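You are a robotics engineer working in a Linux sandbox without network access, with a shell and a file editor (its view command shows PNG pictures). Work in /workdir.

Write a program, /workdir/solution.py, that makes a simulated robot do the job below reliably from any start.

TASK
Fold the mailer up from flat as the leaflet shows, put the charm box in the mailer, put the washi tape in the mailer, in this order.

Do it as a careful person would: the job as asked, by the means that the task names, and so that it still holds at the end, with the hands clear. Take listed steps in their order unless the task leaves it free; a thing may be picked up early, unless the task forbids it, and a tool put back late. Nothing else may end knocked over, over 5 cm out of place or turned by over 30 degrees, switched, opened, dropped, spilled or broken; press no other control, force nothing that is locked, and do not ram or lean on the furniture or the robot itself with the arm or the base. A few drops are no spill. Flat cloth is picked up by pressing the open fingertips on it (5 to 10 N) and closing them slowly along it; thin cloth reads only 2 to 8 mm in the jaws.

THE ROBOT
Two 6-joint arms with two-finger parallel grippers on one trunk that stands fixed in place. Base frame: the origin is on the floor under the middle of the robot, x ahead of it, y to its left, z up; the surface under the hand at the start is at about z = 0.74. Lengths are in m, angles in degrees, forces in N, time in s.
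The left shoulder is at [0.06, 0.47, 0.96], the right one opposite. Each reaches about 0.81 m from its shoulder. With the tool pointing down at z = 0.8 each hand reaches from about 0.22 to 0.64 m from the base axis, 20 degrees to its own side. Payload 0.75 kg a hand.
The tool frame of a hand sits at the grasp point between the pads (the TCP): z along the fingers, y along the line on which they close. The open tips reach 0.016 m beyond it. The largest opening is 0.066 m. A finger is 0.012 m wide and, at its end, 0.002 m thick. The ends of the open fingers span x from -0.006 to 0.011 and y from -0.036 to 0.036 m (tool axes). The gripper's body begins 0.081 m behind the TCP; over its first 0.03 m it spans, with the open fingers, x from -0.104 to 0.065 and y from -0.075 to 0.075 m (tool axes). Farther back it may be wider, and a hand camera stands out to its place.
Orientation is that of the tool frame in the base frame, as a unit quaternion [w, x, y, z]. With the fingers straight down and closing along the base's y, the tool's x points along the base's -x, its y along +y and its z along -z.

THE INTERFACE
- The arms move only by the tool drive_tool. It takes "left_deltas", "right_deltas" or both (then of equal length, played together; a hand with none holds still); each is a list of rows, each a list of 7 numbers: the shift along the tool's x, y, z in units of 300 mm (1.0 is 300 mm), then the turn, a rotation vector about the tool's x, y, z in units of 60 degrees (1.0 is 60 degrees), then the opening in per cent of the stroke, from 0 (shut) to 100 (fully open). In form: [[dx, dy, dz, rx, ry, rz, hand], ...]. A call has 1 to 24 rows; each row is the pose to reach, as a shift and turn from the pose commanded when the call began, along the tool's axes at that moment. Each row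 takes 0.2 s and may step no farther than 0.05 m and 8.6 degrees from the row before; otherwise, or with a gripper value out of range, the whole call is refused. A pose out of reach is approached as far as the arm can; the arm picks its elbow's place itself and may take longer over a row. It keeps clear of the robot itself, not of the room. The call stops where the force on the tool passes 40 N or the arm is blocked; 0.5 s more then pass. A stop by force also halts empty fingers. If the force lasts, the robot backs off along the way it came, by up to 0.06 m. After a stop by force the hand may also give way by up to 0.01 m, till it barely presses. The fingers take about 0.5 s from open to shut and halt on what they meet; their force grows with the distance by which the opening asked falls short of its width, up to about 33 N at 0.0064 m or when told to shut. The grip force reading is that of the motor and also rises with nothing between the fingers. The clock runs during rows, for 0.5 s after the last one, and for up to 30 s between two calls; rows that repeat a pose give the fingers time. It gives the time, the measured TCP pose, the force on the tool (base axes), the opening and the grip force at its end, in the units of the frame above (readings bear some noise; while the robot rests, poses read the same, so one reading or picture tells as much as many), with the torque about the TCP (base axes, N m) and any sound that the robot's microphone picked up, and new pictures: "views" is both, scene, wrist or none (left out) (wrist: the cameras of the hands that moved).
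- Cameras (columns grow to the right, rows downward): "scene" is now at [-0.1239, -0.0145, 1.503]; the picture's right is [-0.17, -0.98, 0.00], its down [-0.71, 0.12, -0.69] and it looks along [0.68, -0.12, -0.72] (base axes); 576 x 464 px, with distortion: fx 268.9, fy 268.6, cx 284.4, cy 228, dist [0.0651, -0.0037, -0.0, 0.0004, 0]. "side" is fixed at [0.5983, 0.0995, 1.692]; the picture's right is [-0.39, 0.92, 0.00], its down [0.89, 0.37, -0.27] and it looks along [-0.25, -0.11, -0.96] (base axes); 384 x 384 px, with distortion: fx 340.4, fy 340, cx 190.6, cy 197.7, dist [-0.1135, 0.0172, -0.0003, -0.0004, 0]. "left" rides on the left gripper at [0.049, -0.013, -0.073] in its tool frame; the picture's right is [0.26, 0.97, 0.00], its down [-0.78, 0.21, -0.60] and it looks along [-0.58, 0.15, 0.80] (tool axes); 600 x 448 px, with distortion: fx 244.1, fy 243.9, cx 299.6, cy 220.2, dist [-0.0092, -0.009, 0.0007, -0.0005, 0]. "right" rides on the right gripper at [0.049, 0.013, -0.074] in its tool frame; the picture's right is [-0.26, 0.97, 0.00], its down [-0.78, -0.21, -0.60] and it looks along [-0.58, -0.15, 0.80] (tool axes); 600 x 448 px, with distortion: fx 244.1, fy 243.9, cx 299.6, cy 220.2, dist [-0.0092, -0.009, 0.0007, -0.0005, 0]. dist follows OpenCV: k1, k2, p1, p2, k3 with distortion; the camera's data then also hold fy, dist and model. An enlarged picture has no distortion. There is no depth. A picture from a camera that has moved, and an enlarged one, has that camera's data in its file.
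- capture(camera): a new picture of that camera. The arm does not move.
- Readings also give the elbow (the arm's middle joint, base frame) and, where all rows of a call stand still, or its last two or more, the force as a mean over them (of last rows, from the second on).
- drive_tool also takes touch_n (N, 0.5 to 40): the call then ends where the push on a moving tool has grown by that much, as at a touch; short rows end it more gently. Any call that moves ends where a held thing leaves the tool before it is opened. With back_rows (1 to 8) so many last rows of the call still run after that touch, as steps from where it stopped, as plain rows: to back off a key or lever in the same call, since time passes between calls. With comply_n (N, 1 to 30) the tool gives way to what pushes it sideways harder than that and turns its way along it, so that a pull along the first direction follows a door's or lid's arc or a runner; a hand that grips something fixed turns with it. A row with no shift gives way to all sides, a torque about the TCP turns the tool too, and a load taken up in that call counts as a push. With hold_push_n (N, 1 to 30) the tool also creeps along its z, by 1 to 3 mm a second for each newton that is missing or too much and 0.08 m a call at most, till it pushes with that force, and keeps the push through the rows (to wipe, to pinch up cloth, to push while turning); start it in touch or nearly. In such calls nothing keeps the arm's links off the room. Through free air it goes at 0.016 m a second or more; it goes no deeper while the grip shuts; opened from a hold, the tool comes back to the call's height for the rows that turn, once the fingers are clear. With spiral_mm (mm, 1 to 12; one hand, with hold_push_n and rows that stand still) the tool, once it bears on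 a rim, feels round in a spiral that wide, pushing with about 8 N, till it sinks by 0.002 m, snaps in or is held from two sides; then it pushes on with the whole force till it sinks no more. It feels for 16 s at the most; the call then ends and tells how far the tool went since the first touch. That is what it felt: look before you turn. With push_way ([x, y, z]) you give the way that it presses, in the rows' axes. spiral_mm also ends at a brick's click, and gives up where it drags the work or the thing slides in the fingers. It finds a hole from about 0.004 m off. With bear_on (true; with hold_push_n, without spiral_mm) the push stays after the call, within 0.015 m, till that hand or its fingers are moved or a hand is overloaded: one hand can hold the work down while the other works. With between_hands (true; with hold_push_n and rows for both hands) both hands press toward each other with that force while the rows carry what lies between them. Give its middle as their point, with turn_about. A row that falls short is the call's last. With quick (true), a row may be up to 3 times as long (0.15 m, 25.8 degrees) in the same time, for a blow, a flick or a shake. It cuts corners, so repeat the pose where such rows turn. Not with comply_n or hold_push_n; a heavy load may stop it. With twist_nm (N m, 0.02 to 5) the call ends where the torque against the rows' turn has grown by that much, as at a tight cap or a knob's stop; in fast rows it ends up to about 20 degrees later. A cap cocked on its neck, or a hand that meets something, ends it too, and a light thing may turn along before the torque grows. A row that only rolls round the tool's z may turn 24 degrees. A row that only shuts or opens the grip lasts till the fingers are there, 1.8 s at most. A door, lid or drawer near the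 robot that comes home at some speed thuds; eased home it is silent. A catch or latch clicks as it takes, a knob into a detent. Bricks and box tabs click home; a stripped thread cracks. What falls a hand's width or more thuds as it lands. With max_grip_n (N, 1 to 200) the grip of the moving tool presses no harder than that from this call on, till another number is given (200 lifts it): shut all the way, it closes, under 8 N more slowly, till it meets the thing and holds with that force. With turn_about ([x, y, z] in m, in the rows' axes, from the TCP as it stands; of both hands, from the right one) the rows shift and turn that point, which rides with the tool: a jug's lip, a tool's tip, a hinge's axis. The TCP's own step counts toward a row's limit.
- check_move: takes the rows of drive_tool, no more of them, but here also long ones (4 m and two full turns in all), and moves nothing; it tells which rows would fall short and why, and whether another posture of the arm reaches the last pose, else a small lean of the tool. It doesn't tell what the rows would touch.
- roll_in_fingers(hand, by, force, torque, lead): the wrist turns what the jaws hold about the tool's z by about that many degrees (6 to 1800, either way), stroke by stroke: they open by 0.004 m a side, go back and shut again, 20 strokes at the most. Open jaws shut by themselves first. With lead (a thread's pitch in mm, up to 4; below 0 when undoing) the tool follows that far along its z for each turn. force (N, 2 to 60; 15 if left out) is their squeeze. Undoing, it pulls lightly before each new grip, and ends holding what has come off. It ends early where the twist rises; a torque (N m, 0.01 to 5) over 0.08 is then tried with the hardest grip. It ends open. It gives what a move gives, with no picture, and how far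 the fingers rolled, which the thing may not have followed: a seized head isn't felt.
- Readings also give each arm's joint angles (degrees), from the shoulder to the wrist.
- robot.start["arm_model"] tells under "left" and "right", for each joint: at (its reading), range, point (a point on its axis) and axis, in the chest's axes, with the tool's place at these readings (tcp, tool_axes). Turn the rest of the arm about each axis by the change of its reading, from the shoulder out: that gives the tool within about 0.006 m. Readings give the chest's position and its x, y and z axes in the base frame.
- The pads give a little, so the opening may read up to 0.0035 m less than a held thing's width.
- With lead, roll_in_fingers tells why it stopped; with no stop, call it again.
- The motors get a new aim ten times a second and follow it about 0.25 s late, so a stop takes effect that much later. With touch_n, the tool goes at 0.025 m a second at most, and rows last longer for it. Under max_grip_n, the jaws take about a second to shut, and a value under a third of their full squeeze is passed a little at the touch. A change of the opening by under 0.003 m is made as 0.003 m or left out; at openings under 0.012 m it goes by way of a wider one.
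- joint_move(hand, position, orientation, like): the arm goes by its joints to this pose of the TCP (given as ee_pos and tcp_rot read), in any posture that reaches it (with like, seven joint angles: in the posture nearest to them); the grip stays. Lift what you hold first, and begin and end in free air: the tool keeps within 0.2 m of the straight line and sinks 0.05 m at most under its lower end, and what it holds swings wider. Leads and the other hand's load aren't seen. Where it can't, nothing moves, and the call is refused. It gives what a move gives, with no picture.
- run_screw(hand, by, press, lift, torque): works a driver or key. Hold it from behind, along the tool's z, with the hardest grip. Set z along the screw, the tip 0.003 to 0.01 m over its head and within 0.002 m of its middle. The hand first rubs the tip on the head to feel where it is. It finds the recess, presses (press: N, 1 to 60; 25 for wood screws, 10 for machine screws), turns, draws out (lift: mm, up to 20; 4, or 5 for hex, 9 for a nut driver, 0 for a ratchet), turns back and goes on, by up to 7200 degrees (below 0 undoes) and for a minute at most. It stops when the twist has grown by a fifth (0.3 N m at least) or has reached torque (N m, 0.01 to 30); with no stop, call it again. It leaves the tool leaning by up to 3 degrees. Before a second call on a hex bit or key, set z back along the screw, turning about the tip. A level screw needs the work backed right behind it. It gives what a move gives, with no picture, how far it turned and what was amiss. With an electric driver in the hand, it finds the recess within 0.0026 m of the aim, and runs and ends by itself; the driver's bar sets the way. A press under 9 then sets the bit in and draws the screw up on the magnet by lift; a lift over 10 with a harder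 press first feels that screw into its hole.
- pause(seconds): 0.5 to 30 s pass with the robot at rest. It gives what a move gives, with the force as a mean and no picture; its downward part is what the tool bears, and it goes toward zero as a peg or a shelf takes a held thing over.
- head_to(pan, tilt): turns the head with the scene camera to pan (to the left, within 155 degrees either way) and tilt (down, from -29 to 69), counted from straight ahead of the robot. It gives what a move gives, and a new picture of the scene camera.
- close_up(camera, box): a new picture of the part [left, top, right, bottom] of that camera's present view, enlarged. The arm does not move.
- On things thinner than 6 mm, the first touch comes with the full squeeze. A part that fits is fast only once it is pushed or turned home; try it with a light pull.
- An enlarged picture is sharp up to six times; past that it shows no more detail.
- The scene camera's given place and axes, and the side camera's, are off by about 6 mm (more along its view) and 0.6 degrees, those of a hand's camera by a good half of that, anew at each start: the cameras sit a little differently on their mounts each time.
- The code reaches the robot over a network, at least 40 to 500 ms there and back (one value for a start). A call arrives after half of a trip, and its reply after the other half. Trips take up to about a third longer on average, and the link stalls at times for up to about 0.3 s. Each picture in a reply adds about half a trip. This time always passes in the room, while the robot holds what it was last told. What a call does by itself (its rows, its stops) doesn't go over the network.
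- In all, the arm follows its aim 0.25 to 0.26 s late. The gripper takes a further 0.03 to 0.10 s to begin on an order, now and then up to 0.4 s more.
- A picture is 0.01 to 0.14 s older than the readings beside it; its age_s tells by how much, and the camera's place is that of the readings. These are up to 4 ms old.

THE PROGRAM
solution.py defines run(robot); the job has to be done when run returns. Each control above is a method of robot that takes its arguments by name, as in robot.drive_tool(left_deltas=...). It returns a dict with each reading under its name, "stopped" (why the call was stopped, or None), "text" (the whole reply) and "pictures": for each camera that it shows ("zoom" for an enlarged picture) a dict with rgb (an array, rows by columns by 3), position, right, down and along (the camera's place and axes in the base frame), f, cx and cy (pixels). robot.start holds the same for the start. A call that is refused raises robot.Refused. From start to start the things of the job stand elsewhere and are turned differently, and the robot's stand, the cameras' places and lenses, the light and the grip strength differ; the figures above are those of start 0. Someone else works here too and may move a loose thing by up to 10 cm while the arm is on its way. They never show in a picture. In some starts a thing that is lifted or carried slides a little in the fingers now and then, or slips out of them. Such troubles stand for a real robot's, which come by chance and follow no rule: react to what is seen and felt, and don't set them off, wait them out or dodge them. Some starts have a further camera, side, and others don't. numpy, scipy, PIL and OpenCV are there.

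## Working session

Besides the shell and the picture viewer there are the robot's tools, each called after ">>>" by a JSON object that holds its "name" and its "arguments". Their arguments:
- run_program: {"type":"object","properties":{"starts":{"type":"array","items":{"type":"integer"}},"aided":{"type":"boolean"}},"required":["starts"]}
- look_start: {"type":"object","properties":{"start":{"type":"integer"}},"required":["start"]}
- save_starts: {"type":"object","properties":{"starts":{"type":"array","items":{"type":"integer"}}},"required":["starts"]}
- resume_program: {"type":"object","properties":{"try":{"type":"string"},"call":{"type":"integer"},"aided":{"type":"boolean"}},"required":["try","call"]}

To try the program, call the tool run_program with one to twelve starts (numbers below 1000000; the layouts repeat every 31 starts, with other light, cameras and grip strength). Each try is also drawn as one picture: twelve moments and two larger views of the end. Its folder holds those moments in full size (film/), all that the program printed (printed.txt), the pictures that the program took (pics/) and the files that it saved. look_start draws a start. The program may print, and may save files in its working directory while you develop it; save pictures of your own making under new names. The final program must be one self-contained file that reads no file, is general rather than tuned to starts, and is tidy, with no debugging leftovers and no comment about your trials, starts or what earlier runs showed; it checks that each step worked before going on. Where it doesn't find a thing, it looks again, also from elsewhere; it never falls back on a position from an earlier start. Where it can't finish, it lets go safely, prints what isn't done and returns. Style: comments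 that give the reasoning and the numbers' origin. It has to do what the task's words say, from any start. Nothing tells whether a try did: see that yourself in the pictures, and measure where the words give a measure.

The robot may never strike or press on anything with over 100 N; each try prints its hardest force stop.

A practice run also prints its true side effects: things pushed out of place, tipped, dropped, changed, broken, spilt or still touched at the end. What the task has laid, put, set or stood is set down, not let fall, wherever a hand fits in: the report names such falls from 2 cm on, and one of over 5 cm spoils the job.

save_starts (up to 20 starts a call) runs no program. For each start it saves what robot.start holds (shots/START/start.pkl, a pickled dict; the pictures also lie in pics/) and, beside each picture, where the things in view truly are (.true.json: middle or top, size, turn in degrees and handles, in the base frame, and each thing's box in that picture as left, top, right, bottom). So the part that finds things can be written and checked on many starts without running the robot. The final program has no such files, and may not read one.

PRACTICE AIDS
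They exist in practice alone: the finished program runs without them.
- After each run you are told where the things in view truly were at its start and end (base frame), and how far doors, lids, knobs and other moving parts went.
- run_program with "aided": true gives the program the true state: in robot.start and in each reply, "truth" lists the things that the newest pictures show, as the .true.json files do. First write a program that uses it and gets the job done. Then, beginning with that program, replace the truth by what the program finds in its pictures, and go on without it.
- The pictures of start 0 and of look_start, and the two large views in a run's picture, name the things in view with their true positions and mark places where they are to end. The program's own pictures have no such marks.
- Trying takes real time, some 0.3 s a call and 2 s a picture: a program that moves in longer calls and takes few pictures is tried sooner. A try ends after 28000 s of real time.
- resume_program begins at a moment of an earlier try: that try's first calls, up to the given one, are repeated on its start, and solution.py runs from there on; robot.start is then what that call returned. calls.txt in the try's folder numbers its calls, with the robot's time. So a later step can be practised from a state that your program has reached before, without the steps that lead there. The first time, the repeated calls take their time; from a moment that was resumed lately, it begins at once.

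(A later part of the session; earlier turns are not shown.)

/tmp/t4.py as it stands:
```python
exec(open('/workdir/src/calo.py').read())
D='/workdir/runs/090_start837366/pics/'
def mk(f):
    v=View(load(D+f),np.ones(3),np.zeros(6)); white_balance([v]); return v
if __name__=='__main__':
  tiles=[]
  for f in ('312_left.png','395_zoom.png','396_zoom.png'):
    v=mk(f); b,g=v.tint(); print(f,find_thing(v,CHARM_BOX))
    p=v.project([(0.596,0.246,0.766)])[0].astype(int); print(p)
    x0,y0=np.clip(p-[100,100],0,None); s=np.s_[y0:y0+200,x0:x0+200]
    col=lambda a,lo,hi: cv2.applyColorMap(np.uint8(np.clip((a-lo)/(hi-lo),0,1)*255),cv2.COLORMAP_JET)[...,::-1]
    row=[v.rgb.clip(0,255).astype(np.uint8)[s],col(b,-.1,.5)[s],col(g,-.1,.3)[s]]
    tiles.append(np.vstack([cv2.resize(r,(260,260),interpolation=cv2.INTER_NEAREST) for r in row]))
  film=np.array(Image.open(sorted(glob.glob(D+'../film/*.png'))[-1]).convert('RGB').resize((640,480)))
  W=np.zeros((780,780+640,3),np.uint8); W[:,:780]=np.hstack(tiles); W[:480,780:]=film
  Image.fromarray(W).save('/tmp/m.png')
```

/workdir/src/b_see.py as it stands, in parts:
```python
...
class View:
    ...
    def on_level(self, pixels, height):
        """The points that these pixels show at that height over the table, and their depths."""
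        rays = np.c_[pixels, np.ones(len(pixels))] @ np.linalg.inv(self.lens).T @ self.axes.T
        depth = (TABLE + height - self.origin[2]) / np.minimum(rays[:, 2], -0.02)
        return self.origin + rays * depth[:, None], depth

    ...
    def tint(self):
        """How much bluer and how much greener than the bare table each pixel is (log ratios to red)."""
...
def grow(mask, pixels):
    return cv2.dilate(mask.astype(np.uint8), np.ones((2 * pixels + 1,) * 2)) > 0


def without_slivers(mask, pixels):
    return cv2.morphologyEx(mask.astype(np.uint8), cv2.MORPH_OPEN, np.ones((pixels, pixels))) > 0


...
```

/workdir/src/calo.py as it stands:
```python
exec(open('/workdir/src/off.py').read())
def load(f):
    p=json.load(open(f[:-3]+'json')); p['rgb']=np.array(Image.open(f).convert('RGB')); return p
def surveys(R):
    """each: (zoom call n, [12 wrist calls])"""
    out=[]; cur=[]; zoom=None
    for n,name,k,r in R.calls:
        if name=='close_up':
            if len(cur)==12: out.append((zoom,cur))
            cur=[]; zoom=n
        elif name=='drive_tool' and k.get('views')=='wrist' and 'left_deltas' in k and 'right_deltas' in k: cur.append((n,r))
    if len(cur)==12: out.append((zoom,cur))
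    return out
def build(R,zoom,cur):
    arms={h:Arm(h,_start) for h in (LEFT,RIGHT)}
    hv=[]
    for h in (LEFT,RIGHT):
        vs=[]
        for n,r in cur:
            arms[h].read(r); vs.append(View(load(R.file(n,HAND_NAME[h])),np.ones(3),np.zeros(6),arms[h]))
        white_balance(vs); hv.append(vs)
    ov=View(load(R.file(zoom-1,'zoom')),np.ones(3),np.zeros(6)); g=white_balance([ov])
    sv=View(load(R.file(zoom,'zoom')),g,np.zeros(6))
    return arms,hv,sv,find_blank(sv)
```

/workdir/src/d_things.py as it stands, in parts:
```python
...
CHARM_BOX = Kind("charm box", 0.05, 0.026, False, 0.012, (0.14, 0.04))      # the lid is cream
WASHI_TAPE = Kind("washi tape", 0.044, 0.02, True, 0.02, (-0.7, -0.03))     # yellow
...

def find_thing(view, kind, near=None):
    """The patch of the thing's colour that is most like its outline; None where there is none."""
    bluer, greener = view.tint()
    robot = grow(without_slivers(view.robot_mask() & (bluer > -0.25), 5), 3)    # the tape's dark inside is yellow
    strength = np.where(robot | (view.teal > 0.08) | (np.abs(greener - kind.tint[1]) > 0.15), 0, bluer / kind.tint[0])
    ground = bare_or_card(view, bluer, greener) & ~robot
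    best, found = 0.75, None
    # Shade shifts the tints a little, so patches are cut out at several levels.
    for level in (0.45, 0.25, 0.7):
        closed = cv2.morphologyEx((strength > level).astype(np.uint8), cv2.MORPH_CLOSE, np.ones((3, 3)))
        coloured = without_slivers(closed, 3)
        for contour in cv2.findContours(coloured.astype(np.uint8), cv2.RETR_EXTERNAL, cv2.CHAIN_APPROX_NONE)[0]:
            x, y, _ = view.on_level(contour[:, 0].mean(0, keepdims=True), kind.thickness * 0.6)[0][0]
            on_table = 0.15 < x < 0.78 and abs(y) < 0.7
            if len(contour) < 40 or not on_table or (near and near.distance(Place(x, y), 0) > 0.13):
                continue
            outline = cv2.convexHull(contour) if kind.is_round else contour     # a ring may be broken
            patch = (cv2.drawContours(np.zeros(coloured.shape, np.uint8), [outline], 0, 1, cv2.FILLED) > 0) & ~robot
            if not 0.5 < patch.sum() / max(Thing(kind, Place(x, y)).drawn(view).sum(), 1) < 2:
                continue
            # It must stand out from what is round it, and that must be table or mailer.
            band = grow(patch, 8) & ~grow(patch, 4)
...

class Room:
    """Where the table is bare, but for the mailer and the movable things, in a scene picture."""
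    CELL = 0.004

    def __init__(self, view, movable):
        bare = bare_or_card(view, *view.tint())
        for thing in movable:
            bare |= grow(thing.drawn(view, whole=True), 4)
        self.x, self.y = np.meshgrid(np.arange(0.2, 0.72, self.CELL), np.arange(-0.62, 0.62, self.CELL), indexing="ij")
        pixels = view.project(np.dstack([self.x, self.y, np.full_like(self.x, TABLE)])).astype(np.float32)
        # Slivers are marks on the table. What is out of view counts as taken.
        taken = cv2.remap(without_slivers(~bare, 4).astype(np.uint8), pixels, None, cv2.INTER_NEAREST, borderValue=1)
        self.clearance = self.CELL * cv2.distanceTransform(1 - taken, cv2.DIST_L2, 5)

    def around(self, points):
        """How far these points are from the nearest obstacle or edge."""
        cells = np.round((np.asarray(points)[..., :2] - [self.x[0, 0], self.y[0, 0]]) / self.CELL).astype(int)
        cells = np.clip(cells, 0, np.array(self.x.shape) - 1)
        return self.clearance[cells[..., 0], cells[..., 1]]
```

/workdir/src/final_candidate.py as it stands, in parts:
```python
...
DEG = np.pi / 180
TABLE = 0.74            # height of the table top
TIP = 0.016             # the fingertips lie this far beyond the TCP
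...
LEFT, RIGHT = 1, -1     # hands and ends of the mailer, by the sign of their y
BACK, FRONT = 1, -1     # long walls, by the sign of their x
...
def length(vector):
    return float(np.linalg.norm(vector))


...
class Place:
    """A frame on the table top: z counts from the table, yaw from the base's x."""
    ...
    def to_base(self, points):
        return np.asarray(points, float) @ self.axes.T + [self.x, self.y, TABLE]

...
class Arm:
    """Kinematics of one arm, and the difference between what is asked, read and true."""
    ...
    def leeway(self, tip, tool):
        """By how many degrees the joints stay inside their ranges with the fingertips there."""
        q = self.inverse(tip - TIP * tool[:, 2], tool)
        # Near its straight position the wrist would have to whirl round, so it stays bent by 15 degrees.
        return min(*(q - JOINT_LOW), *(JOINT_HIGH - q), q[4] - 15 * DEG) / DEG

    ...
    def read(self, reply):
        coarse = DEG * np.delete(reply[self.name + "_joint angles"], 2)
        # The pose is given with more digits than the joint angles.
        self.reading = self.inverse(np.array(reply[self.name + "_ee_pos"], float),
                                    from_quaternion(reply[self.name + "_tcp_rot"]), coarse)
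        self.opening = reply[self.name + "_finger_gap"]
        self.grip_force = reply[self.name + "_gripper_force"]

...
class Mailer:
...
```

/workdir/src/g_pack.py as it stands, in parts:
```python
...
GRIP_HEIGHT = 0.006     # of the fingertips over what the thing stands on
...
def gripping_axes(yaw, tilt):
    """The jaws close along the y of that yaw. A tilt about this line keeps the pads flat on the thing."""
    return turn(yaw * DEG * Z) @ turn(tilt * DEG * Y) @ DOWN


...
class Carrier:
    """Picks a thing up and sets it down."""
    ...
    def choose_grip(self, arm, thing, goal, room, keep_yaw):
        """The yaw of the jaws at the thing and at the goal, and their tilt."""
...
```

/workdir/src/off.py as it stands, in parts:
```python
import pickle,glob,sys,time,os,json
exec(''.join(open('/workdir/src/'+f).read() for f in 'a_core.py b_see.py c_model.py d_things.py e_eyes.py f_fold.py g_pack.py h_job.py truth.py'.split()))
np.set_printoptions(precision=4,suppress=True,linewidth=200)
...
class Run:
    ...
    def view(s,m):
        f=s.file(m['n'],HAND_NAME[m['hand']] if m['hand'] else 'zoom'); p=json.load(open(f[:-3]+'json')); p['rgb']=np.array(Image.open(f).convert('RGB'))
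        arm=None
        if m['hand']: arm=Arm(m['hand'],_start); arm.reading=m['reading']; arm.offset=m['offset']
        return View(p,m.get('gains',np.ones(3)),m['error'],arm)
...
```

View /tmp/m.png

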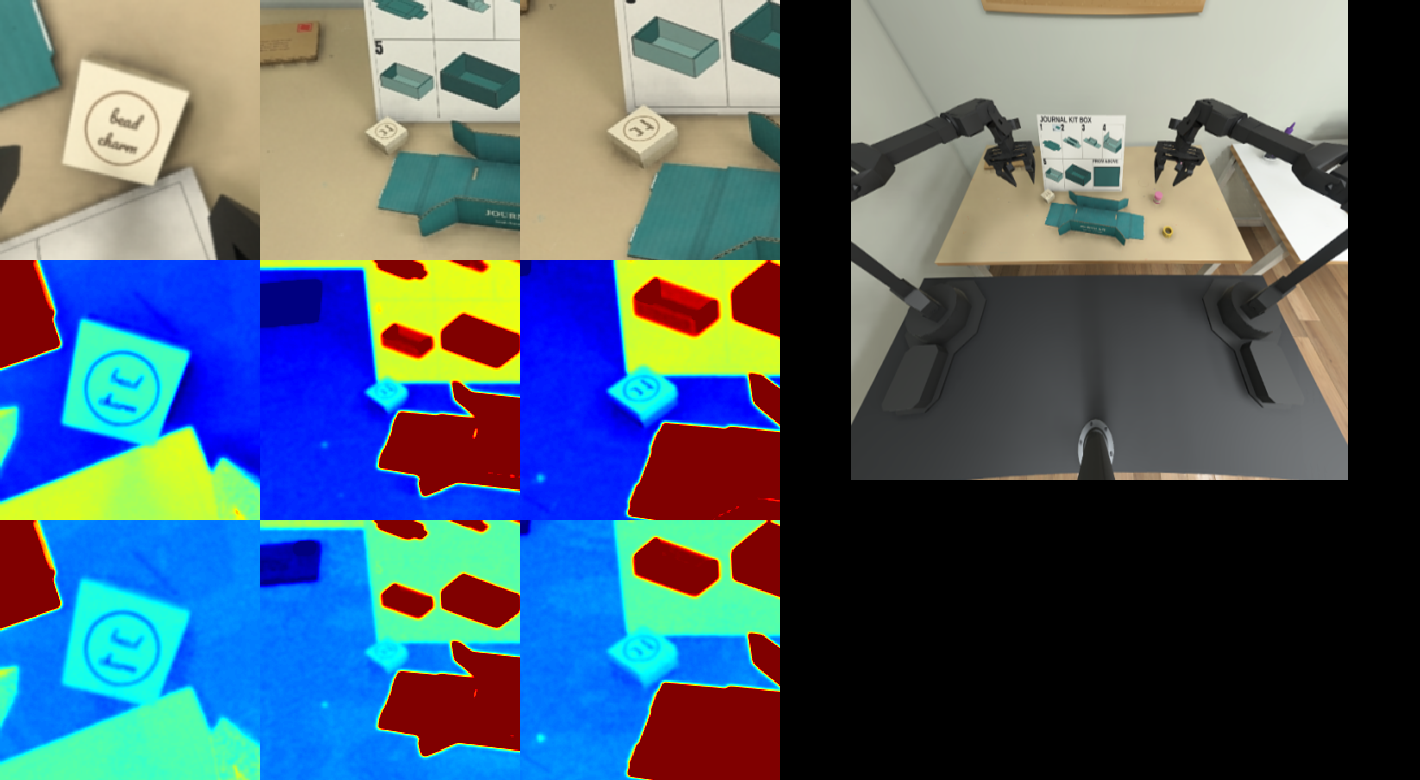

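```bash
cd /workdir/src; python3 - <<'P'
s=open('d_things.py').read()
fn=s[s.index('def find_thing'):s.index('class Room')]
open('/tmp/old_ft.py','w').write(fn.replace('def find_thing','def old_find'))
old='''    # Shade shifts the tints a little, so patches are cut out at several levels.
    for level in (0.45, 0.25, 0.7):
        closed = cv2.morphologyEx((strength > level).astype(np.uint8), cv2.MORPH_CLOSE, np.ones((3, 3)))
        coloured = without_slivers(closed, 3)
'''
new='''    # Shade shifts the tints a little, so patches are cut out at several levels. The upper limits part the
    # cream lid from anything white that it touches, which has about twice its strength.
    for low, high in ((0.45, np.inf), (0.25, np.inf), (0.7, np.inf), (0.45, 1.3), (0.45, 1.65)):
        between = (strength > low) & ~grow(without_slivers(strength > high, 3), 2)
        coloured = without_slivers(cv2.morphologyEx(between.astype(np.uint8), cv2.MORPH_CLOSE, np.ones((3, 3))), 3)
'''
assert old in s
open('d_things.py','w').write(s.replace(old,new))
P
cat > /tmp/t5.py <<'P'
__name__='x'; exec(open('/tmp/t4.py').read())
exec(open('/tmp/old_ft.py').read())
def ps(t): return t and f'({1000*t.place.x:.0f} {1000*t.place.y:.0f} {t.place.yaw%90:.0f}{" E" if t.on_edge else ""})'
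fs=sorted(os.listdir(D)); fs=[f for f in fs if f.endswith('png') and int(f[:3])>=308 and 'right' not in f]
for f in fs[:26]:
    try: v=mk(f)
    except Exception: continue
    print(f[:8],ps(old_find(v,CHARM_BOX)),ps(find_thing(v,CHARM_BOX)),end=' | ')
P
python3 /tmp/t5.py
cat > /tmp/t6.py <<'P'
exec(open('/workdir/src/off.py').read())
exec(open('/tmp/old_ft.py').read())
from multiprocessing import Pool
K={k.name:k for k in (CHARM_BOX,WASHI_TAPE)}
def one(d):
    out=[]; R=Run(os.path.basename(d))
    for f in R.fits:
        if 'kind' not in f or not f['truth']: continue
        tr=[t for t in f['truth'] if t['name']==f['kind']]
        try: v=R.view(f['views'][0])
        except Exception: continue
        near=f['near'] and Place(*f['near'])
        res=[g(v,K[f['kind']],near) for g in (old_find,find_thing)]
        e=[None if r is None else (round(1000*length(r.place.point-tr[0]['centre'][:2]),1) if tr else -1) for r in res]
        out.append((os.path.basename(d),f['views'][0]['n'],f['kind'],*e,*[r and r.on_edge for r in res]))
    return out
ds=[os.path.dirname(f) for f in sorted(glob.glob('/workdir/runs/*/dev.pkl'))]
ds=[d for d in ds if int(os.path.basename(d)[:3]) in (70,74,75,84)]
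with Pool(2) as P: A=sum(P.map(one,ds,1),[])
print('\n',len(A),'finds; none old/new',sum(a[3] is None for a in A),sum(a[4] is None for a in A))
for a in A:
    if (a[3] is None)!=(a[4] is None) or (a[3] is not None and (abs(a[3]-a[4])>1.5 or a[5]!=a[6])): print(a)
P
OMP_NUM_THREADS=1 OPENBLAS_NUM_THREADS=1 timeout 550 python3 /tmp/t6.py | tail -30
```

```text
308_left (580 232 49) (580 232 49) | 310_zoom None (599 254 52) | 312_left None (595 241 52) | 317_zoom None (600 254 50) | 318_zoom None (599 253 48) | 319_zoom None None | 320_zoom None (599 254 50) | 322_zoom None (600 254 51) | 323_zoom None (598 254 47) | 324_zoom None None | 325_zoom None (599 253 45) | 327_zoom (737 -680 1) (761 707 89) | 328_zoom None None | 329_zoom None (596 257 53) | 330_zoom None None | 331_zoom None (597 257 53) | 332_left (578 230 49) (578 230 49) | 334_zoom None (600 253 49) | 336_left None (596 241 52) | 341_zoom None (599 254 52) | 342_zoom None (598 254 48) | 343_zoom None None | 344_zoom None (599 254 45) | 346_zoom None (600 254 48) | 347_zoom None (599 254 48) | 348_zoom None None | 
 838 finds; none old/new 2 2
numpy/_core/fromnumeric.py:3860: RuntimeWarning: Mean of empty slice.
  return _methods._mean(a, axis=axis, dtype=dtype,
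numpy/_core/_methods.py:136: RuntimeWarning: invalid value encountered in divide
  ret = um.true_divide(
```

```bash
cd /workdir/src; cat > /tmp/t7.py <<'P'
__name__='x'; exec(open('/tmp/t4.py').read())
v=mk('001_scene.png'); b,g=v.tint()
Image.fromarray(cv2.resize(v.rgb.clip(0,255).astype(np.uint8)[20:220,150:400],None,fx=3,fy=3,interpolation=cv2.INTER_CUBIC)).save('/tmp/m.png')
P
python3 /tmp/t7.py
```

```text
(no output)
```

View /tmp/m.png

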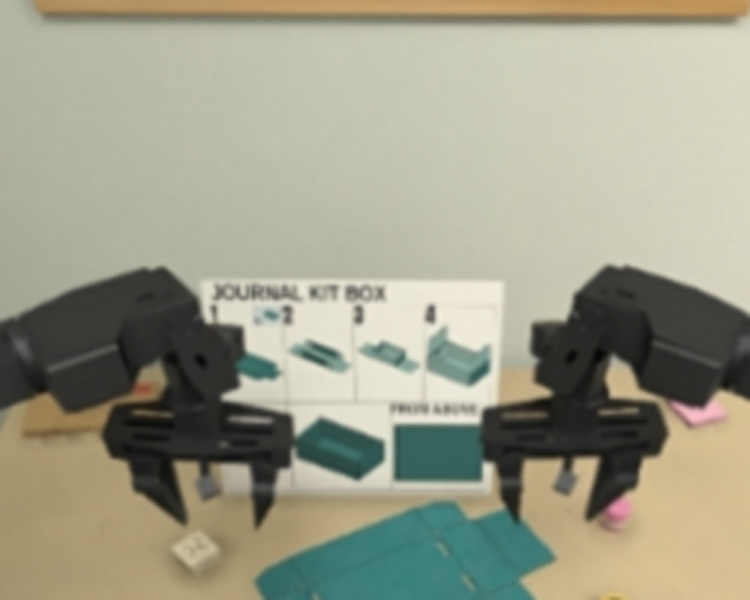

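```bash
cd /workdir/src; sed -i 's/on_table = 0.15 < x < 0.78 and abs(y) < 0.7$/on_table = 0.15 < x < 0.76 and abs(y) < 0.65/' d_things.py; cat > /tmp/t8.py <<'P'
__name__='x'; exec(open('/tmp/t4.py').read())
import warnings,traceback
v=mk('001_scene.png')
px=lambda *p: np.array(p)/3+[150,20]
br,bl=v.on_level(np.array([px(493,493),px(222,494)]),0)[0]
w=length(br-bl)
def at(h): 
    a,b=v.on_level(np.array([px(503,281),px(201,280)]),h)[0]; return a,b
h=min(np.arange(0,.4,.002),key=lambda h:abs(length(at(h)[0]-at(h)[1])-w)); print(br,bl,w,h,at(h))
lean=(at(h)[0][0]-br[0])/h; print('lean',np.arctan(lean)/DEG)
# the grip that would be chosen, and its clearance from the leaflet
z=mk('395_zoom.png'); th=find_thing(z,CHARM_BOX); room=Room(z,[th])
class E: mailer=Mailer(Place(.469,-.002,-9),{('wall',BACK):90})
C=Carrier(None,E); arm=Arm(LEFT,_start)
for goal,keep in((Place(.575,.33),True),(Place(.473,.026,-9),False)):
    yaw,gy,tilt=C.choose_grip(arm,th,goal,room,keep); R=gripping_axes(yaw,tilt); tip=th.place.to_base(Z*GRIP_HEIGHT)
    pts=np.array([tip+R@[x,y,zz-TIP] for x in np.linspace(-.104,.065,9) for y in np.linspace(-.075,.075,9) for zz in(-.081,-.111)])
    pts=pts[(pts[:,1]<bl[1]+.005)]
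    print(yaw,gy,tilt,'clear',np.min(br[0]+(pts[:,2]-TABLE)*lean-pts[:,0]), 'leeway',arm.leeway(tip,R))
warnings.simplefilter('error')
for f in sorted(os.listdir(D)):
    if f.endswith('png') and 308<=int(f[:3])<=348 and 'right' not in f:
        try: find_thing(mk(f),CHARM_BOX)
        except Warning: print(f,traceback.extract_tb(sys.exc_info()[2])[1:4][1].name,[x.name for x in traceback.extract_tb(sys.exc_info()[2])][:4])
P
python3 /tmp/t8.py
```

```text
[ 0.647  -0.1425  0.74  ] [0.6448 0.2871 0.74  ] 0.42961604880682175 0.252 (array([ 0.8114, -0.1416,  0.992 ]), array([0.8142, 0.2873, 0.992 ]))
lean 33.11814652380678
-37.36056273158903 -37.36056273158903 0 clear -0.013483643421597469 leeway 7.672174648010907
-37.36056273158903 -9 -10 clear 0.011979854114445243 leeway 16.702847483922334
348_zoom.png tint ['<module>', 'find_thing', 'tint', 'median']Exception ignored in: <_io.FileIO name='/workdir/runs/090_start837366/pics/308_left.json' mode='rb' closefd=True>
Traceback (most recent call last):
  File "<string>", line 3, in load
ResourceWarning: unclosed file <_io.TextIOWrapper name='/workdir/runs/090_start837366/pics/308_left.json' mode='r' encoding='UTF-8'>
Exception ignored in: <_io.FileIO name='/workdir/runs/090_start837366/pics/310_zoom.json' mode='rb' closefd=True>
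Traceback (most recent call last):
  File "<string>", line 3, in load
ResourceWarning: unclosed file <_io.TextIOWrapper name='/workdir/runs/090_start837366/pics/310_zoom.json' mode='r' encoding='UTF-8'>
Exception ignored in: <_io.FileIO name='/workdir/runs/090_start837366/pics/312_left.json' mode='rb' closefd=True>
Traceback (most recent call last):
  File "<string>", line 3, in load
ResourceWarning: unclosed file <_io.TextIOWrapper name='/workdir/runs/090_start837366/pics/312_left.json' mode='r' encoding='UTF-8'>
Exception ignored in: <_io.FileIO name='/workdir/runs/090_start837366/pics/317_zoom.json' mode='rb' closefd=True>
Traceback (most recent call last):
  File "<string>", line 3, in load
ResourceWarning: unclosed file <_io.TextIOWrapper name='/workdir/runs/090_start837366/pics/317_zoom.json' mode='r' encoding='UTF-8'>
Exception ignored in: <_io.FileIO name='/workdir/runs/090_start837366/pics/318_zoom.json' mode='rb' closefd=True>
Traceback (most recent call last):
  File "<string>", line 3, in load
ResourceWarning: unclosed file <_io.TextIOWrapper name='/workdir/runs/090_start837366/pics/318_zoom.json' mode='r' encoding='UTF-8'>
Exception ignored in: <_io.FileIO name='/workdir/runs/090_start837366/pics/319_zoom.json' mode='rb' closefd=True>
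Traceback (most recent call last):
  File "<string>", line 3, in load
ResourceWarning: unclosed file <_io.TextIOWrapper name='/workdir/runs/090_start837366/pics/319_zoom.json' mode='r' encoding='UTF-8'>
Exception ignored in: <_io.FileIO name='/workdir/runs/090_start837366/pics/320_zoom.json' mode='rb' closefd=True>
Traceback (most recent call last):
  File "<string>", line 3, in load
ResourceWarning: unclosed file <_io.TextIOWrapper name='/workdir/runs/090_start837366/pics/320_zoom.json' mode='r' encoding='UTF-8'>
Exception ignored in: <_io.FileIO name='/workdir/runs/090_start837366/pics/322_zoom.json' mode='rb' closefd=True>
Traceback (most recent call last):
  File "<string>", line 3, in load
ResourceWarning: unclosed file <_io.TextIOWrapper name='/workdir/runs/090_start837366/pics/322_zoom.json' mode='r' encoding='UTF-8'>
Exception ignored in: <_io.FileIO name='/workdir/runs/090_start837366/pics/323_zoom.json' mode='rb' closefd=True>
Traceback (most recent call last):
  File "<string>", line 3, in load
ResourceWarning: unclosed file <_io.TextIOWrapper name='/workdir/runs/090_start837366/pics/323_zoom.json' mode='r' encoding='UTF-8'>
Exception ignored in: <_io.FileIO name='/workdir/runs/090_start837366/pics/324_zoom.json' mode='rb' closefd=True>
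Traceback (most recent call last):
  File "<string>", line 3, in load
ResourceWarning: unclosed file <_io.TextIOWrapper name='/workdir/runs/090_start837366/pics/324_zoom.json' mode='r' encoding='UTF-8'>
Exception ignored in: <_io.FileIO name='/workdir/runs/090_start837366/pics/325_zoom.json' mode='rb' closefd=True>
Traceback (most recent call last):
  File "<string>", line 3, in load
ResourceWarning: unclosed file <_io.TextIOWrapper name='/workdir/runs/090_start837366/pics/325_zoom.json' mode='r' encoding='UTF-8'>
Exception ignored in: <_io.FileIO name='/workdir/runs/090_start837366/pics/327_zoom.json' mode='rb' closefd=True>
Traceback (most recent call last):
  File "<string>", line 3, in load
ResourceWarning: unclosed file <_io.TextIOWrapper name='/workdir/runs/090_start837366/pics/327_zoom.json' mode='r' encoding='UTF-8'>
Exception ignored in: <_io.FileIO name='/workdir/runs/090_start837366/pics/328_zoom.json' mode='rb' closefd=True>
Traceback (most recent call last):
  File "<string>", line 3, in load
ResourceWarning: unclosed file <_io.TextIOWrapper name='/workdir/runs/090_start837366/pics/328_zoom.json' mode='r' encoding='UTF-8'>
Exception ignored in: <_io.FileIO name='/workdir/runs/090_start837366/pics/329_zoom.json' mode='rb' closefd=True>
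Traceback (most recent call last):
  File "<string>", line 3, in load
ResourceWarning: unclosed file <_io.TextIOWrapper name='/workdir/runs/090_start837366/pics/329_zoom.json' mode='r' encoding='UTF-8'>
Exception ignored in: <_io.FileIO name='/workdir/runs/090_start837366/pics/330_zoom.json' mode='rb' closefd=True>
Traceback (most recent call last):
  File "<string>", line 3, in load
ResourceWarning: unclosed file <_io.TextIOWrapper name='/workdir/runs/090_start837366/pics/330_zoom.json' mode='r' encoding='UTF-8'>
Exception ignored in: <_io.FileIO name='/workdir/runs/090_start837366/pics/331_zoom.json' mode='rb' closefd=True>
Traceback (most recent call last):
  File "<string>", line 3, in load
ResourceWarning: unclosed file <_io.TextIOWrapper name='/workdir/runs/090_start837366/pics/331_zoom.json' mode='r' encoding='UTF-8'>
Exception ignored in: <_io.FileIO name='/workdir/runs/090_start837366/pics/332_left.json' mode='rb' closefd=True>
Traceback (most recent call last):
  File "<string>", line 3, in load
ResourceWarning: unclosed file <_io.TextIOWrapper name='/workdir/runs/090_start837366/pics/332_left.json' mode='r' encoding='UTF-8'>
Exception ignored in: <_io.FileIO name='/workdir/runs/090_start837366/pics/334_zoom.json' mode='rb' closefd=True>
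Traceback (most recent call last):
  File "<string>", line 3, in load
ResourceWarning: unclosed file <_io.TextIOWrapper name='/workdir/runs/090_start837366/pics/334_zoom.json' mode='r' encoding='UTF-8'>
Exception ignored in: <_io.FileIO name='/workdir/runs/090_start837366/pics/336_left.json' mode='rb' closefd=True>
Traceback (most recent call last):
  File "<string>", line 3, in load
ResourceWarning: unclosed file <_io.TextIOWrapper name='/workdir/runs/090_start837366/pics/336_left.json' mode='r' encoding='UTF-8'>
Exception ignored in: <_io.FileIO name='/workdir/runs/090_start837366/pics/341_zoom.json' mode='rb' closefd=True>
Traceback (most recent call last):
  File "<string>", line 3, in load
ResourceWarning: unclosed file <_io.TextIOWrapper name='/workdir/runs/090_start837366/pics/341_zoom.json' mode='r' encoding='UTF-8'>
Exception ignored in: <_io.FileIO name='/workdir/runs/090_start837366/pics/342_zoom.json' mode='rb' closefd=True>
Traceback (most recent call last):
  File "<string>", line 3, in load
ResourceWarning: unclosed file <_io.TextIOWrapper name='/workdir/runs/090_start837366/pics/342_zoom.json' mode='r' encoding='UTF-8'>
Exception ignored in: <_io.FileIO name='/workdir/runs/090_start837366/pics/343_zoom.json' mode='rb' closefd=True>
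Traceback (most recent call last):
  File "<string>", line 3, in load
ResourceWarning: unclosed file <_io.TextIOWrapper name='/workdir/runs/090_start837366/pics/343_zoom.json' mode='r' encoding='UTF-8'>
Exception ignored in: <_io.FileIO name='/workdir/runs/090_start837366/pics/344_zoom.json' mode='rb' closefd=True>
Traceback (most recent call last):
  File "<string>", line 3, in load
ResourceWarning: unclosed file <_io.TextIOWrapper name='/workdir/runs/090_start837366/pics/344_zoom.json' mode='r' encoding='UTF-8'>
Exception ignored in: <_io.FileIO name='/workdir/runs/090_start837366/pics/346_zoom.json' mode='rb' closefd=True>
Traceback (most recent call last):
  File "<string>", line 3, in load
ResourceWarning: unclosed file <_io.TextIOWrapper name='/workdir/runs/090_start837366/pics/346_zoom.json' mode='r' encoding='UTF-8'>
Exception ignored in: <_io.FileIO name='/workdir/runs/090_start837366/pics/347_zoom.json' mode='rb' closefd=True>
Traceback (most recent call last):
  File "<string>", line 3, in load
ResourceWarning: unclosed file <_io.TextIOWrapper name='/workdir/runs/090_start837366/pics/347_zoom.json' mode='r' encoding='UTF-8'>
Exception ignored in: <_io.FileIO name='/workdir/runs/090_start837366/pics/348_zoom.json' mode='rb' closefd=True>
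Traceback (most recent call last):
  File "<string>", line 3, in load
ResourceWarning: unclosed file <_io.TextIOWrapper name='/workdir/runs/090_start837366/pics/348_zoom.json' mode='r' encoding='UTF-8'>
```

```bash
cd /workdir/src; ls -la; wc -l *.py; cat g_pack.py
```

```text
total 532
drwxr-xr-x  2 agent agent  4096 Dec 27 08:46 .
drwxr-xr-x 10 agent agent  4096 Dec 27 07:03 ..
-rw-r--r--  1 agent agent 16134 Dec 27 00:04 a_core.py
-rw-r--r--  1 agent agent 11986 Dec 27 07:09 b_see.py
-rw-r--r--  1 agent agent  2957 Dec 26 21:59 c_job0.py
-rw-r--r--  1 agent agent  7362 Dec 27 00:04 c_model.py
-rw-r--r--  1 agent agent  1039 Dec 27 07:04 calo.py
-rw-r--r--  1 agent agent  5968 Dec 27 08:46 d_things.py
-rwxr-xr-x  1 agent agent   516 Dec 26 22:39 dev.sh
-rw-r--r--  1 agent agent  1981 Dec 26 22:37 dry.py
-rw-r--r--  1 agent agent  8380 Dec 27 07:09 e_eyes.py
-rw-r--r--  1 agent agent   531 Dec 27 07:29 ends.py
-rwxr-xr-x  1 agent agent    96 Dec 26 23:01 exp.sh
-rw-r--r--  1 agent agent 18670 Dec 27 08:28 f_fold.py
-rw-r--r--  1 agent agent 81227 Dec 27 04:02 final_candidate.py
-rw-r--r--  1 agent agent 81229 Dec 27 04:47 final_v1.py
-rw-r--r--  1 agent agent 82883 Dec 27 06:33 final_v2.py
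-rw-r--r--  1 agent agent 83725 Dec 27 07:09 final_v3.py
-rw-r--r--  1 agent agent  6053 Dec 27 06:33 g_pack.py
-rw-r--r--  1 agent agent  9397 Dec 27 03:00 h_job.py
-rwxr-xr-x  1 agent agent    73 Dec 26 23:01 ll.sh
-rwxr-xr-x  1 agent agent   105 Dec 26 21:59 mk.sh
-rw-r--r--  1 agent agent  1403 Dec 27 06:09 off.py
-rw-r--r--  1 agent agent   289 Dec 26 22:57 pics.py
-rw-r--r--  1 agent agent   358 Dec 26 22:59 raw.py
-rwxr-xr-x  1 agent agent   265 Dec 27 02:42 retries.sh
-rw-r--r--  1 agent agent   363 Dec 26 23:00 ri.py
-rwxr-xr-x  1 agent agent   210 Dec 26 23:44 sel.sh
-rwxr-xr-x  1 agent agent   386 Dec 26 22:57 steps.sh
-rw-r--r--  1 agent agent  1181 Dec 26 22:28 truth.py
-rw-r--r--  1 agent agent   210 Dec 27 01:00 x_ends.py
-rw-r--r--  1 agent agent  1725 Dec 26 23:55 x_lift.py
-rw-r--r--  1 agent agent   147 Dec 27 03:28 x_one.py
-rw-r--r--  1 agent agent   595 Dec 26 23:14 x_roll.py
-rw-r--r--  1 agent agent   210 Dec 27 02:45 x_tilt.py
-rw-r--r--  1 agent agent   192 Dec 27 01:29 x_wall.py
-rw-r--r--  1 agent agent   722 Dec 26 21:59 z_cal.py
-rw-r--r--  1 agent agent  6887 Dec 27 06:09 z_dev.py
   351 a_core.py
   224 b_see.py
    52 c_job0.py
   157 c_model.py
    24 calo.py
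   114 d_things.py
    30 dry.py
   164 e_eyes.py
    10 ends.py
   328 f_fold.py
  1573 final_candidate.py
  1573 final_v1.py
  1605 final_v2.py
  1618 final_v3.py
   106 g_pack.py
   175 h_job.py
    20 off.py
     6 pics.py
     6 raw.py
     6 ri.py
    18 truth.py
     6 x_ends.py
    25 x_lift.py
     3 x_one.py
     9 x_roll.py
     6 x_tilt.py
     5 x_wall.py
    17 z_cal.py
   116 z_dev.py
  8347 total


# ---------------------------------------------------------------- carrying

GRIP = 12               # ample for things of some grams, and gentle on card
GRIP_HEIGHT = 0.006     # of the fingertips over what the thing stands on
OVER_WALLS = 0.088      # a lift that clears the walls by 2 cm, should the thing slide in the fingers


def gripping_axes(yaw, tilt):
    """The jaws close along the y of that yaw. A tilt about this line keeps the pads flat on the thing."""
    return turn(yaw * DEG * Z) @ turn(tilt * DEG * Y) @ DOWN


def beyond_walls(mailer, points):
    """How far points lie outside the walls of the folded mailer; below zero inside."""
    return (np.abs(mailer.place.from_base(points)[..., :2]) - [WALL_CREASE, SIDE_CREASE - RIM / 2]).max(-1)


class Carrier:
    """Picks a thing up and sets it down."""

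    def __init__(self, rig, eyes):
        self.rig, self.eyes = rig, eyes

    def elbow_room(self, room, place, yaw):
        """A cost for how near the open fingers, and less so the gripper's body, come to other things."""
        frame = Place(place.x, place.y, yaw)
        fingers = frame.to_base([(0, y, 0) for y in (-0.06, -0.045, -0.035, 0.035, 0.045, 0.06)])
        clearance = room.around(fingers)
        if self.eyes.mailer.folds["wall", BACK] > 45:
            clearance = np.minimum(clearance, np.abs(beyond_walls(self.eyes.mailer, fingers)))
        body = room.around(frame.to_base([(0.104, 0, 0), (-0.09, 0, 0), (0, 0.08, 0), (0, -0.08, 0)]))
        return 3000 * max(0, 0.025 - clearance.min()) + 3 * np.sum(body < 0.01)

    def choose_grip(self, arm, thing, goal, room, keep_yaw):
        """The yaw of the jaws at the thing and at the goal, and their tilt."""
        def strain(place, yaw, tilt):
            leeway = min(arm.leeway(place.to_base(Z * z), gripping_axes(yaw, tilt)) for z in (GRIP_HEIGHT, HOVER))
            return 4 * max(0, 6 - leeway) + 0.03 * abs((yaw + 45 * arm.hand + 180) % 360 - 180)

        spacing = 180 if thing.on_edge else 30 if thing.kind.is_round else 90
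        options = []
        for yaw in thing.place.yaw + np.arange(0, 360, spacing):
            cramped = self.elbow_room(room, thing.place, yaw)
            for goal_yaw in (yaw,) if keep_yaw else (goal.yaw, goal.yaw + 180):
                cost = cramped + keep_yaw * self.elbow_room(room, goal, yaw)
                options += [(cost + strain(thing.place, yaw, tilt) + strain(goal, goal_yaw, tilt) + 0.5 * abs(tilt),
                             yaw, goal_yaw, tilt) for tilt in range(-30, 31, 5)]
        return min(options)[1:]

    def carry(self, thing, goal, room, lift, level=0.0):
        """Take the thing, lifted by so much, to the goal, and set it down on that level.

        Into the mailer the jaws close along the goal's y; on the table the thing is not turned.
        """
        hand = LEFT if thing.place.y + goal.y > 0 else RIGHT
        arm = self.rig.arms[hand]
        yaw, goal_yaw, tilt = self.choose_grip(arm, thing, goal, room, keep_yaw=not level)

        def go(place, yaw, heights, gap, squeeze=False, swing=False, **options):
            axes = gripping_axes(yaw, tilt)
            path = [Aim((place.x, place.y, z), axes, gap, squeeze=squeeze, swing=swing) for z in heights]
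            self.rig.move(BASE, {hand: path}, **options)

        def sight(place, yaw, z):
            aim = Aim((place.x, place.y, z), gripping_axes(yaw, tilt), min(STROKE, width + 0.03))
            return find_thing(self.eyes.from_hands(BASE, {hand: [aim]})[0], thing.kind, place)

        # The hand's own camera has the last word, as the thing may have been moved meanwhile.
        width = thing.grip_width
        go(thing.place, yaw, (HOVER + 0.03,), STROKE, swing=True, step=0.04)
        seen = sight(thing.place, yaw, HOVER - 0.015)
        if not seen or seen.on_edge != thing.on_edge or seen.place.distance(thing.place, 0) > 0.025:
            raise Moved(f"the {thing.kind.name} is not under the hand")
        if thing.on_edge or not thing.kind.is_round:
            yaw += (seen.place.yaw - yaw + 45) % 90 - 45
        at = seen.place
        # From just over the thing the fingers may hide it; then it is looked for from higher up again.
        seen = sight(at, yaw, thing.height + 0.015) or sight(at, yaw, HOVER - 0.015)
        if not seen or seen.place.distance(at, 0) > 0.008:
            raise Moved(f"the {thing.kind.name} is not between the fingers")
        low = GRIP_HEIGHT + CARD * (level and beyond_walls(self.eyes.mailer, at.to_base(Z)) < 0)
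        go(at, yaw, (low,), min(STROKE, width + 0.03), step=0.012)
        go(at, yaw, (low,), width, squeeze=True, wait=5, max_grip_n=GRIP)
        if abs(arm.opening - width) > 0.007:
            raise Moved(f"the fingers have missed the {thing.kind.name}")
        try:
            go(at, yaw, (low + 0.01, low + lift), width, squeeze=True, carrying=True, step=0.02)
            go(goal, goal_yaw, (low + lift,), width, squeeze=True, swing=bool(level), carrying=True)
            if level:
                self.eyes.confirm(0.01)
            go(goal, goal_yaw, (level + GRIP_HEIGHT + 0.01, level + GRIP_HEIGHT - 0.001), width, squeeze=True,
               carrying=True, step=0.012, wait=2)
            if abs(arm.opening - width) > 0.007:
                raise Moved(f"the {thing.kind.name} has slipped out")
        except (Blocked, Moved):
            if arm.opening > width - 0.007:     # still held: back to where it stood, rather than let it fall
                here = Place(*arm.fingertip()[:2])
                present_yaw = goal_yaw if here.distance(goal, 0) < here.distance(at, 0) else yaw
                go(here, present_yaw, (low + lift,), width, squeeze=True)
                go(at, yaw, (low + lift,), width, squeeze=True, swing=True)
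                go(at, yaw, (low,), width, squeeze=True, step=0.012, wait=2)
            raise
        go(goal, goal_yaw, (level + GRIP_HEIGHT,), width + 0.011, wait=3, max_grip_n=200)
        go(goal, goal_yaw, (thing.height + 0.01, HOVER + 0.02), width + 0.011, step=0.02)
```

```bash
cd /workdir/src; cat d_things.py; cat /tmp/t8.py; cat /tmp/t4.py
```

```text
# ---------------------------------------------------------------- the things to pack

@dataclass(frozen=True)
class Kind:
    """Size and colour of a thing, measured in enlarged pictures."""
    name: str
    width: float
    thickness: float
    is_round: bool
    coloured: float     # how much of its thickness, from the top, differs from the table in tint
    tint: tuple         # how much bluer and greener than the table that part is


CHARM_BOX = Kind("charm box", 0.05, 0.026, False, 0.012, (0.14, 0.04))      # the lid is cream
WASHI_TAPE = Kind("washi tape", 0.044, 0.02, True, 0.02, (-0.7, -0.03))     # yellow


@dataclass
class Thing:
    """A thing that lies flat or, after a fall, stands on its edge with its faces towards its y."""
    kind: Kind
    place: Place
    on_edge: bool = False
    radius = 0.03

    @property
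    def height(self):
        return self.kind.width if self.on_edge else self.kind.thickness

    @property
    def grip_width(self):
        return self.kind.thickness if self.on_edge else self.kind.width

    def changed(self, name, by):
        return replace(self, place=self.place.changed(name, by))

    def drawn(self, view, whole=False):
        """Which pixels show its coloured part, or the whole of it."""
        kind = self.kind
        rim = polar(np.arange(0, 360, 15)).T if kind.is_round else np.array([(1, 1), (1, -1), (-1, -1), (-1, 1)])
        depth = kind.thickness if whole or self.on_edge else kind.coloured
        points = np.array([(*corner, kind.thickness / 2 - down)
                           for corner in rim * kind.width / 2 for down in (0, depth)])
        points = self.place.to_base((points[:, [0, 2, 1]] if self.on_edge else points) + Z * self.height / 2)
        mask = np.zeros(view.size[::-1], np.uint8)
        return cv2.fillConvexPoly(mask, cv2.convexHull(fine_pixels(view.project(points))), 1, shift=4)


def bare_or_card(view, bluer, greener):
    """The bare table's tint varies by about 0.03, in shade by twice that."""
    return ((np.abs(bluer) < 0.1) & (np.abs(greener) < 0.08)) | grow(view.teal > 0.2, 3)


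def find_thing(view, kind, near=None):
    """The patch of the thing's colour that is most like its outline; None where there is none."""
    bluer, greener = view.tint()
    robot = grow(without_slivers(view.robot_mask() & (bluer > -0.25), 5), 3)    # the tape's dark inside is yellow
    strength = np.where(robot | (view.teal > 0.08) | (np.abs(greener - kind.tint[1]) > 0.15), 0, bluer / kind.tint[0])
    ground = bare_or_card(view, bluer, greener) & ~robot
    best, found = 0.75, None
    # Shade shifts the tints a little, so patches are cut out at several levels. The upper limits part the
    # cream lid from anything white that it touches, which has about twice its strength.
    for low, high in ((0.45, np.inf), (0.25, np.inf), (0.7, np.inf), (0.45, 1.3), (0.45, 1.65)):
        between = (strength > low) & ~grow(without_slivers(strength > high, 3), 2)
        coloured = without_slivers(cv2.morphologyEx(between.astype(np.uint8), cv2.MORPH_CLOSE, np.ones((3, 3))), 3)
        for contour in cv2.findContours(coloured.astype(np.uint8), cv2.RETR_EXTERNAL, cv2.CHAIN_APPROX_NONE)[0]:
            x, y, _ = view.on_level(contour[:, 0].mean(0, keepdims=True), kind.thickness * 0.6)[0][0]
            on_table = 0.15 < x < 0.76 and abs(y) < 0.65
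            if len(contour) < 40 or not on_table or (near and near.distance(Place(x, y), 0) > 0.13):
                continue
            outline = cv2.convexHull(contour) if kind.is_round else contour     # a ring may be broken
            patch = (cv2.drawContours(np.zeros(coloured.shape, np.uint8), [outline], 0, 1, cv2.FILLED) > 0) & ~robot
            if not 0.5 < patch.sum() / max(Thing(kind, Place(x, y)).drawn(view).sum(), 1) < 2:
                continue
            # It must stand out from what is round it, and that must be table or mailer.
            band = grow(patch, 8) & ~grow(patch, 4)
            if ground[band].mean() < 0.4 or np.median(strength[patch]) - np.median(strength[band & ground]) < 0.5:
                continue
            # The robot may hide a part of it, and so may a wall of the mailer.
            evidence = np.select([patch, robot, view.teal > 0.08], [1, 0, -0.25], -1).astype(np.float32).ravel()

            def score(thing):
                return evidence @ thing.drawn(view).ravel()

            for on_edge in (False, True):
                thing = max((Thing(kind, Place(x, y, yaw), on_edge) for yaw in range(-90, 90, 15)), key=score)
                thing = climb(score, thing, sizes=(4, 1.5, 0.5))
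                likeness = score(thing) / patch.sum() - 0.06 * on_edge      # lying flat is far likelier
                if likeness > best:
                    best, found = likeness, thing
    return found


class Room:
    """Where the table is bare, but for the mailer and the movable things, in a scene picture."""
    CELL = 0.004

    def __init__(self, view, movable):
        bare = bare_or_card(view, *view.tint())
        for thing in movable:
            bare |= grow(thing.drawn(view, whole=True), 4)
        self.x, self.y = np.meshgrid(np.arange(0.2, 0.72, self.CELL), np.arange(-0.62, 0.62, self.CELL), indexing="ij")
        pixels = view.project(np.dstack([self.x, self.y, np.full_like(self.x, TABLE)])).astype(np.float32)
        # Slivers are marks on the table. What is out of view counts as taken.
        taken = cv2.remap(without_slivers(~bare, 4).astype(np.uint8), pixels, None, cv2.INTER_NEAREST, borderValue=1)
        self.clearance = self.CELL * cv2.distanceTransform(1 - taken, cv2.DIST_L2, 5)

    def around(self, points):
        """How far these points are from the nearest obstacle or edge."""
        cells = np.round((np.asarray(points)[..., :2] - [self.x[0, 0], self.y[0, 0]]) / self.CELL).astype(int)
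        cells = np.clip(cells, 0, np.array(self.x.shape) - 1)
        return self.clearance[cells[..., 0], cells[..., 1]]
__name__='x'; exec(open('/tmp/t4.py').read())
import warnings,traceback
v=mk('001_scene.png')
px=lambda *p: np.array(p)/3+[150,20]
br,bl=v.on_level(np.array([px(493,493),px(222,494)]),0)[0]
w=length(br-bl)
def at(h): 
    a,b=v.on_level(np.array([px(503,281),px(201,280)]),h)[0]; return a,b
h=min(np.arange(0,.4,.002),key=lambda h:abs(length(at(h)[0]-at(h)[1])-w)); print(br,bl,w,h,at(h))
lean=(at(h)[0][0]-br[0])/h; print('lean',np.arctan(lean)/DEG)
# the grip that would be chosen, and its clearance from the leaflet
z=mk('395_zoom.png'); th=find_thing(z,CHARM_BOX); room=Room(z,[th])
class E: mailer=Mailer(Place(.469,-.002,-9),{('wall',BACK):90})
C=Carrier(None,E); arm=Arm(LEFT,_start)
for goal,keep in((Place(.575,.33),True),(Place(.473,.026,-9),False)):
    yaw,gy,tilt=C.choose_grip(arm,th,goal,room,keep); R=gripping_axes(yaw,tilt); tip=th.place.to_base(Z*GRIP_HEIGHT)
    pts=np.array([tip+R@[x,y,zz-TIP] for x in np.linspace(-.104,.065,9) for y in np.linspace(-.075,.075,9) for zz in(-.081,-.111)])
    pts=pts[(pts[:,1]<bl[1]+.005)]
    print(yaw,gy,tilt,'clear',np.min(br[0]+(pts[:,2]-TABLE)*lean-pts[:,0]), 'leeway',arm.leeway(tip,R))
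warnings.simplefilter('error')
for f in sorted(os.listdir(D)):
    if f.endswith('png') and 308<=int(f[:3])<=348 and 'right' not in f:
        try: find_thing(mk(f),CHARM_BOX)
        except Warning: print(f,traceback.extract_tb(sys.exc_info()[2])[1:4][1].name,[x.name for x in traceback.extract_tb(sys.exc_info()[2])][:4])
exec(open('/workdir/src/calo.py').read())
D='/workdir/runs/090_start837366/pics/'
def mk(f):
    v=View(load(D+f),np.ones(3),np.zeros(6)); white_balance([v]); return v
if __name__=='__main__':
  tiles=[]
  for f in ('312_left.png','395_zoom.png','396_zoom.png'):
    v=mk(f); b,g=v.tint(); print(f,find_thing(v,CHARM_BOX))
    p=v.project([(0.596,0.246,0.766)])[0].astype(int); print(p)
    x0,y0=np.clip(p-[100,100],0,None); s=np.s_[y0:y0+200,x0:x0+200]
    col=lambda a,lo,hi: cv2.applyColorMap(np.uint8(np.clip((a-lo)/(hi-lo),0,1)*255),cv2.COLORMAP_JET)[...,::-1]
    row=[v.rgb.clip(0,255).astype(np.uint8)[s],col(b,-.1,.5)[s],col(g,-.1,.3)[s]]
    tiles.append(np.vstack([cv2.resize(r,(260,260),interpolation=cv2.INTER_NEAREST) for r in row]))
  film=np.array(Image.open(sorted(glob.glob(D+'../film/*.png'))[-1]).convert('RGB').resize((640,480)))
  W=np.zeros((780,780+640,3),np.uint8); W[:,:780]=np.hstack(tiles); W[:480,780:]=film
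  Image.fromarray(W).save('/tmp/m.png')
```

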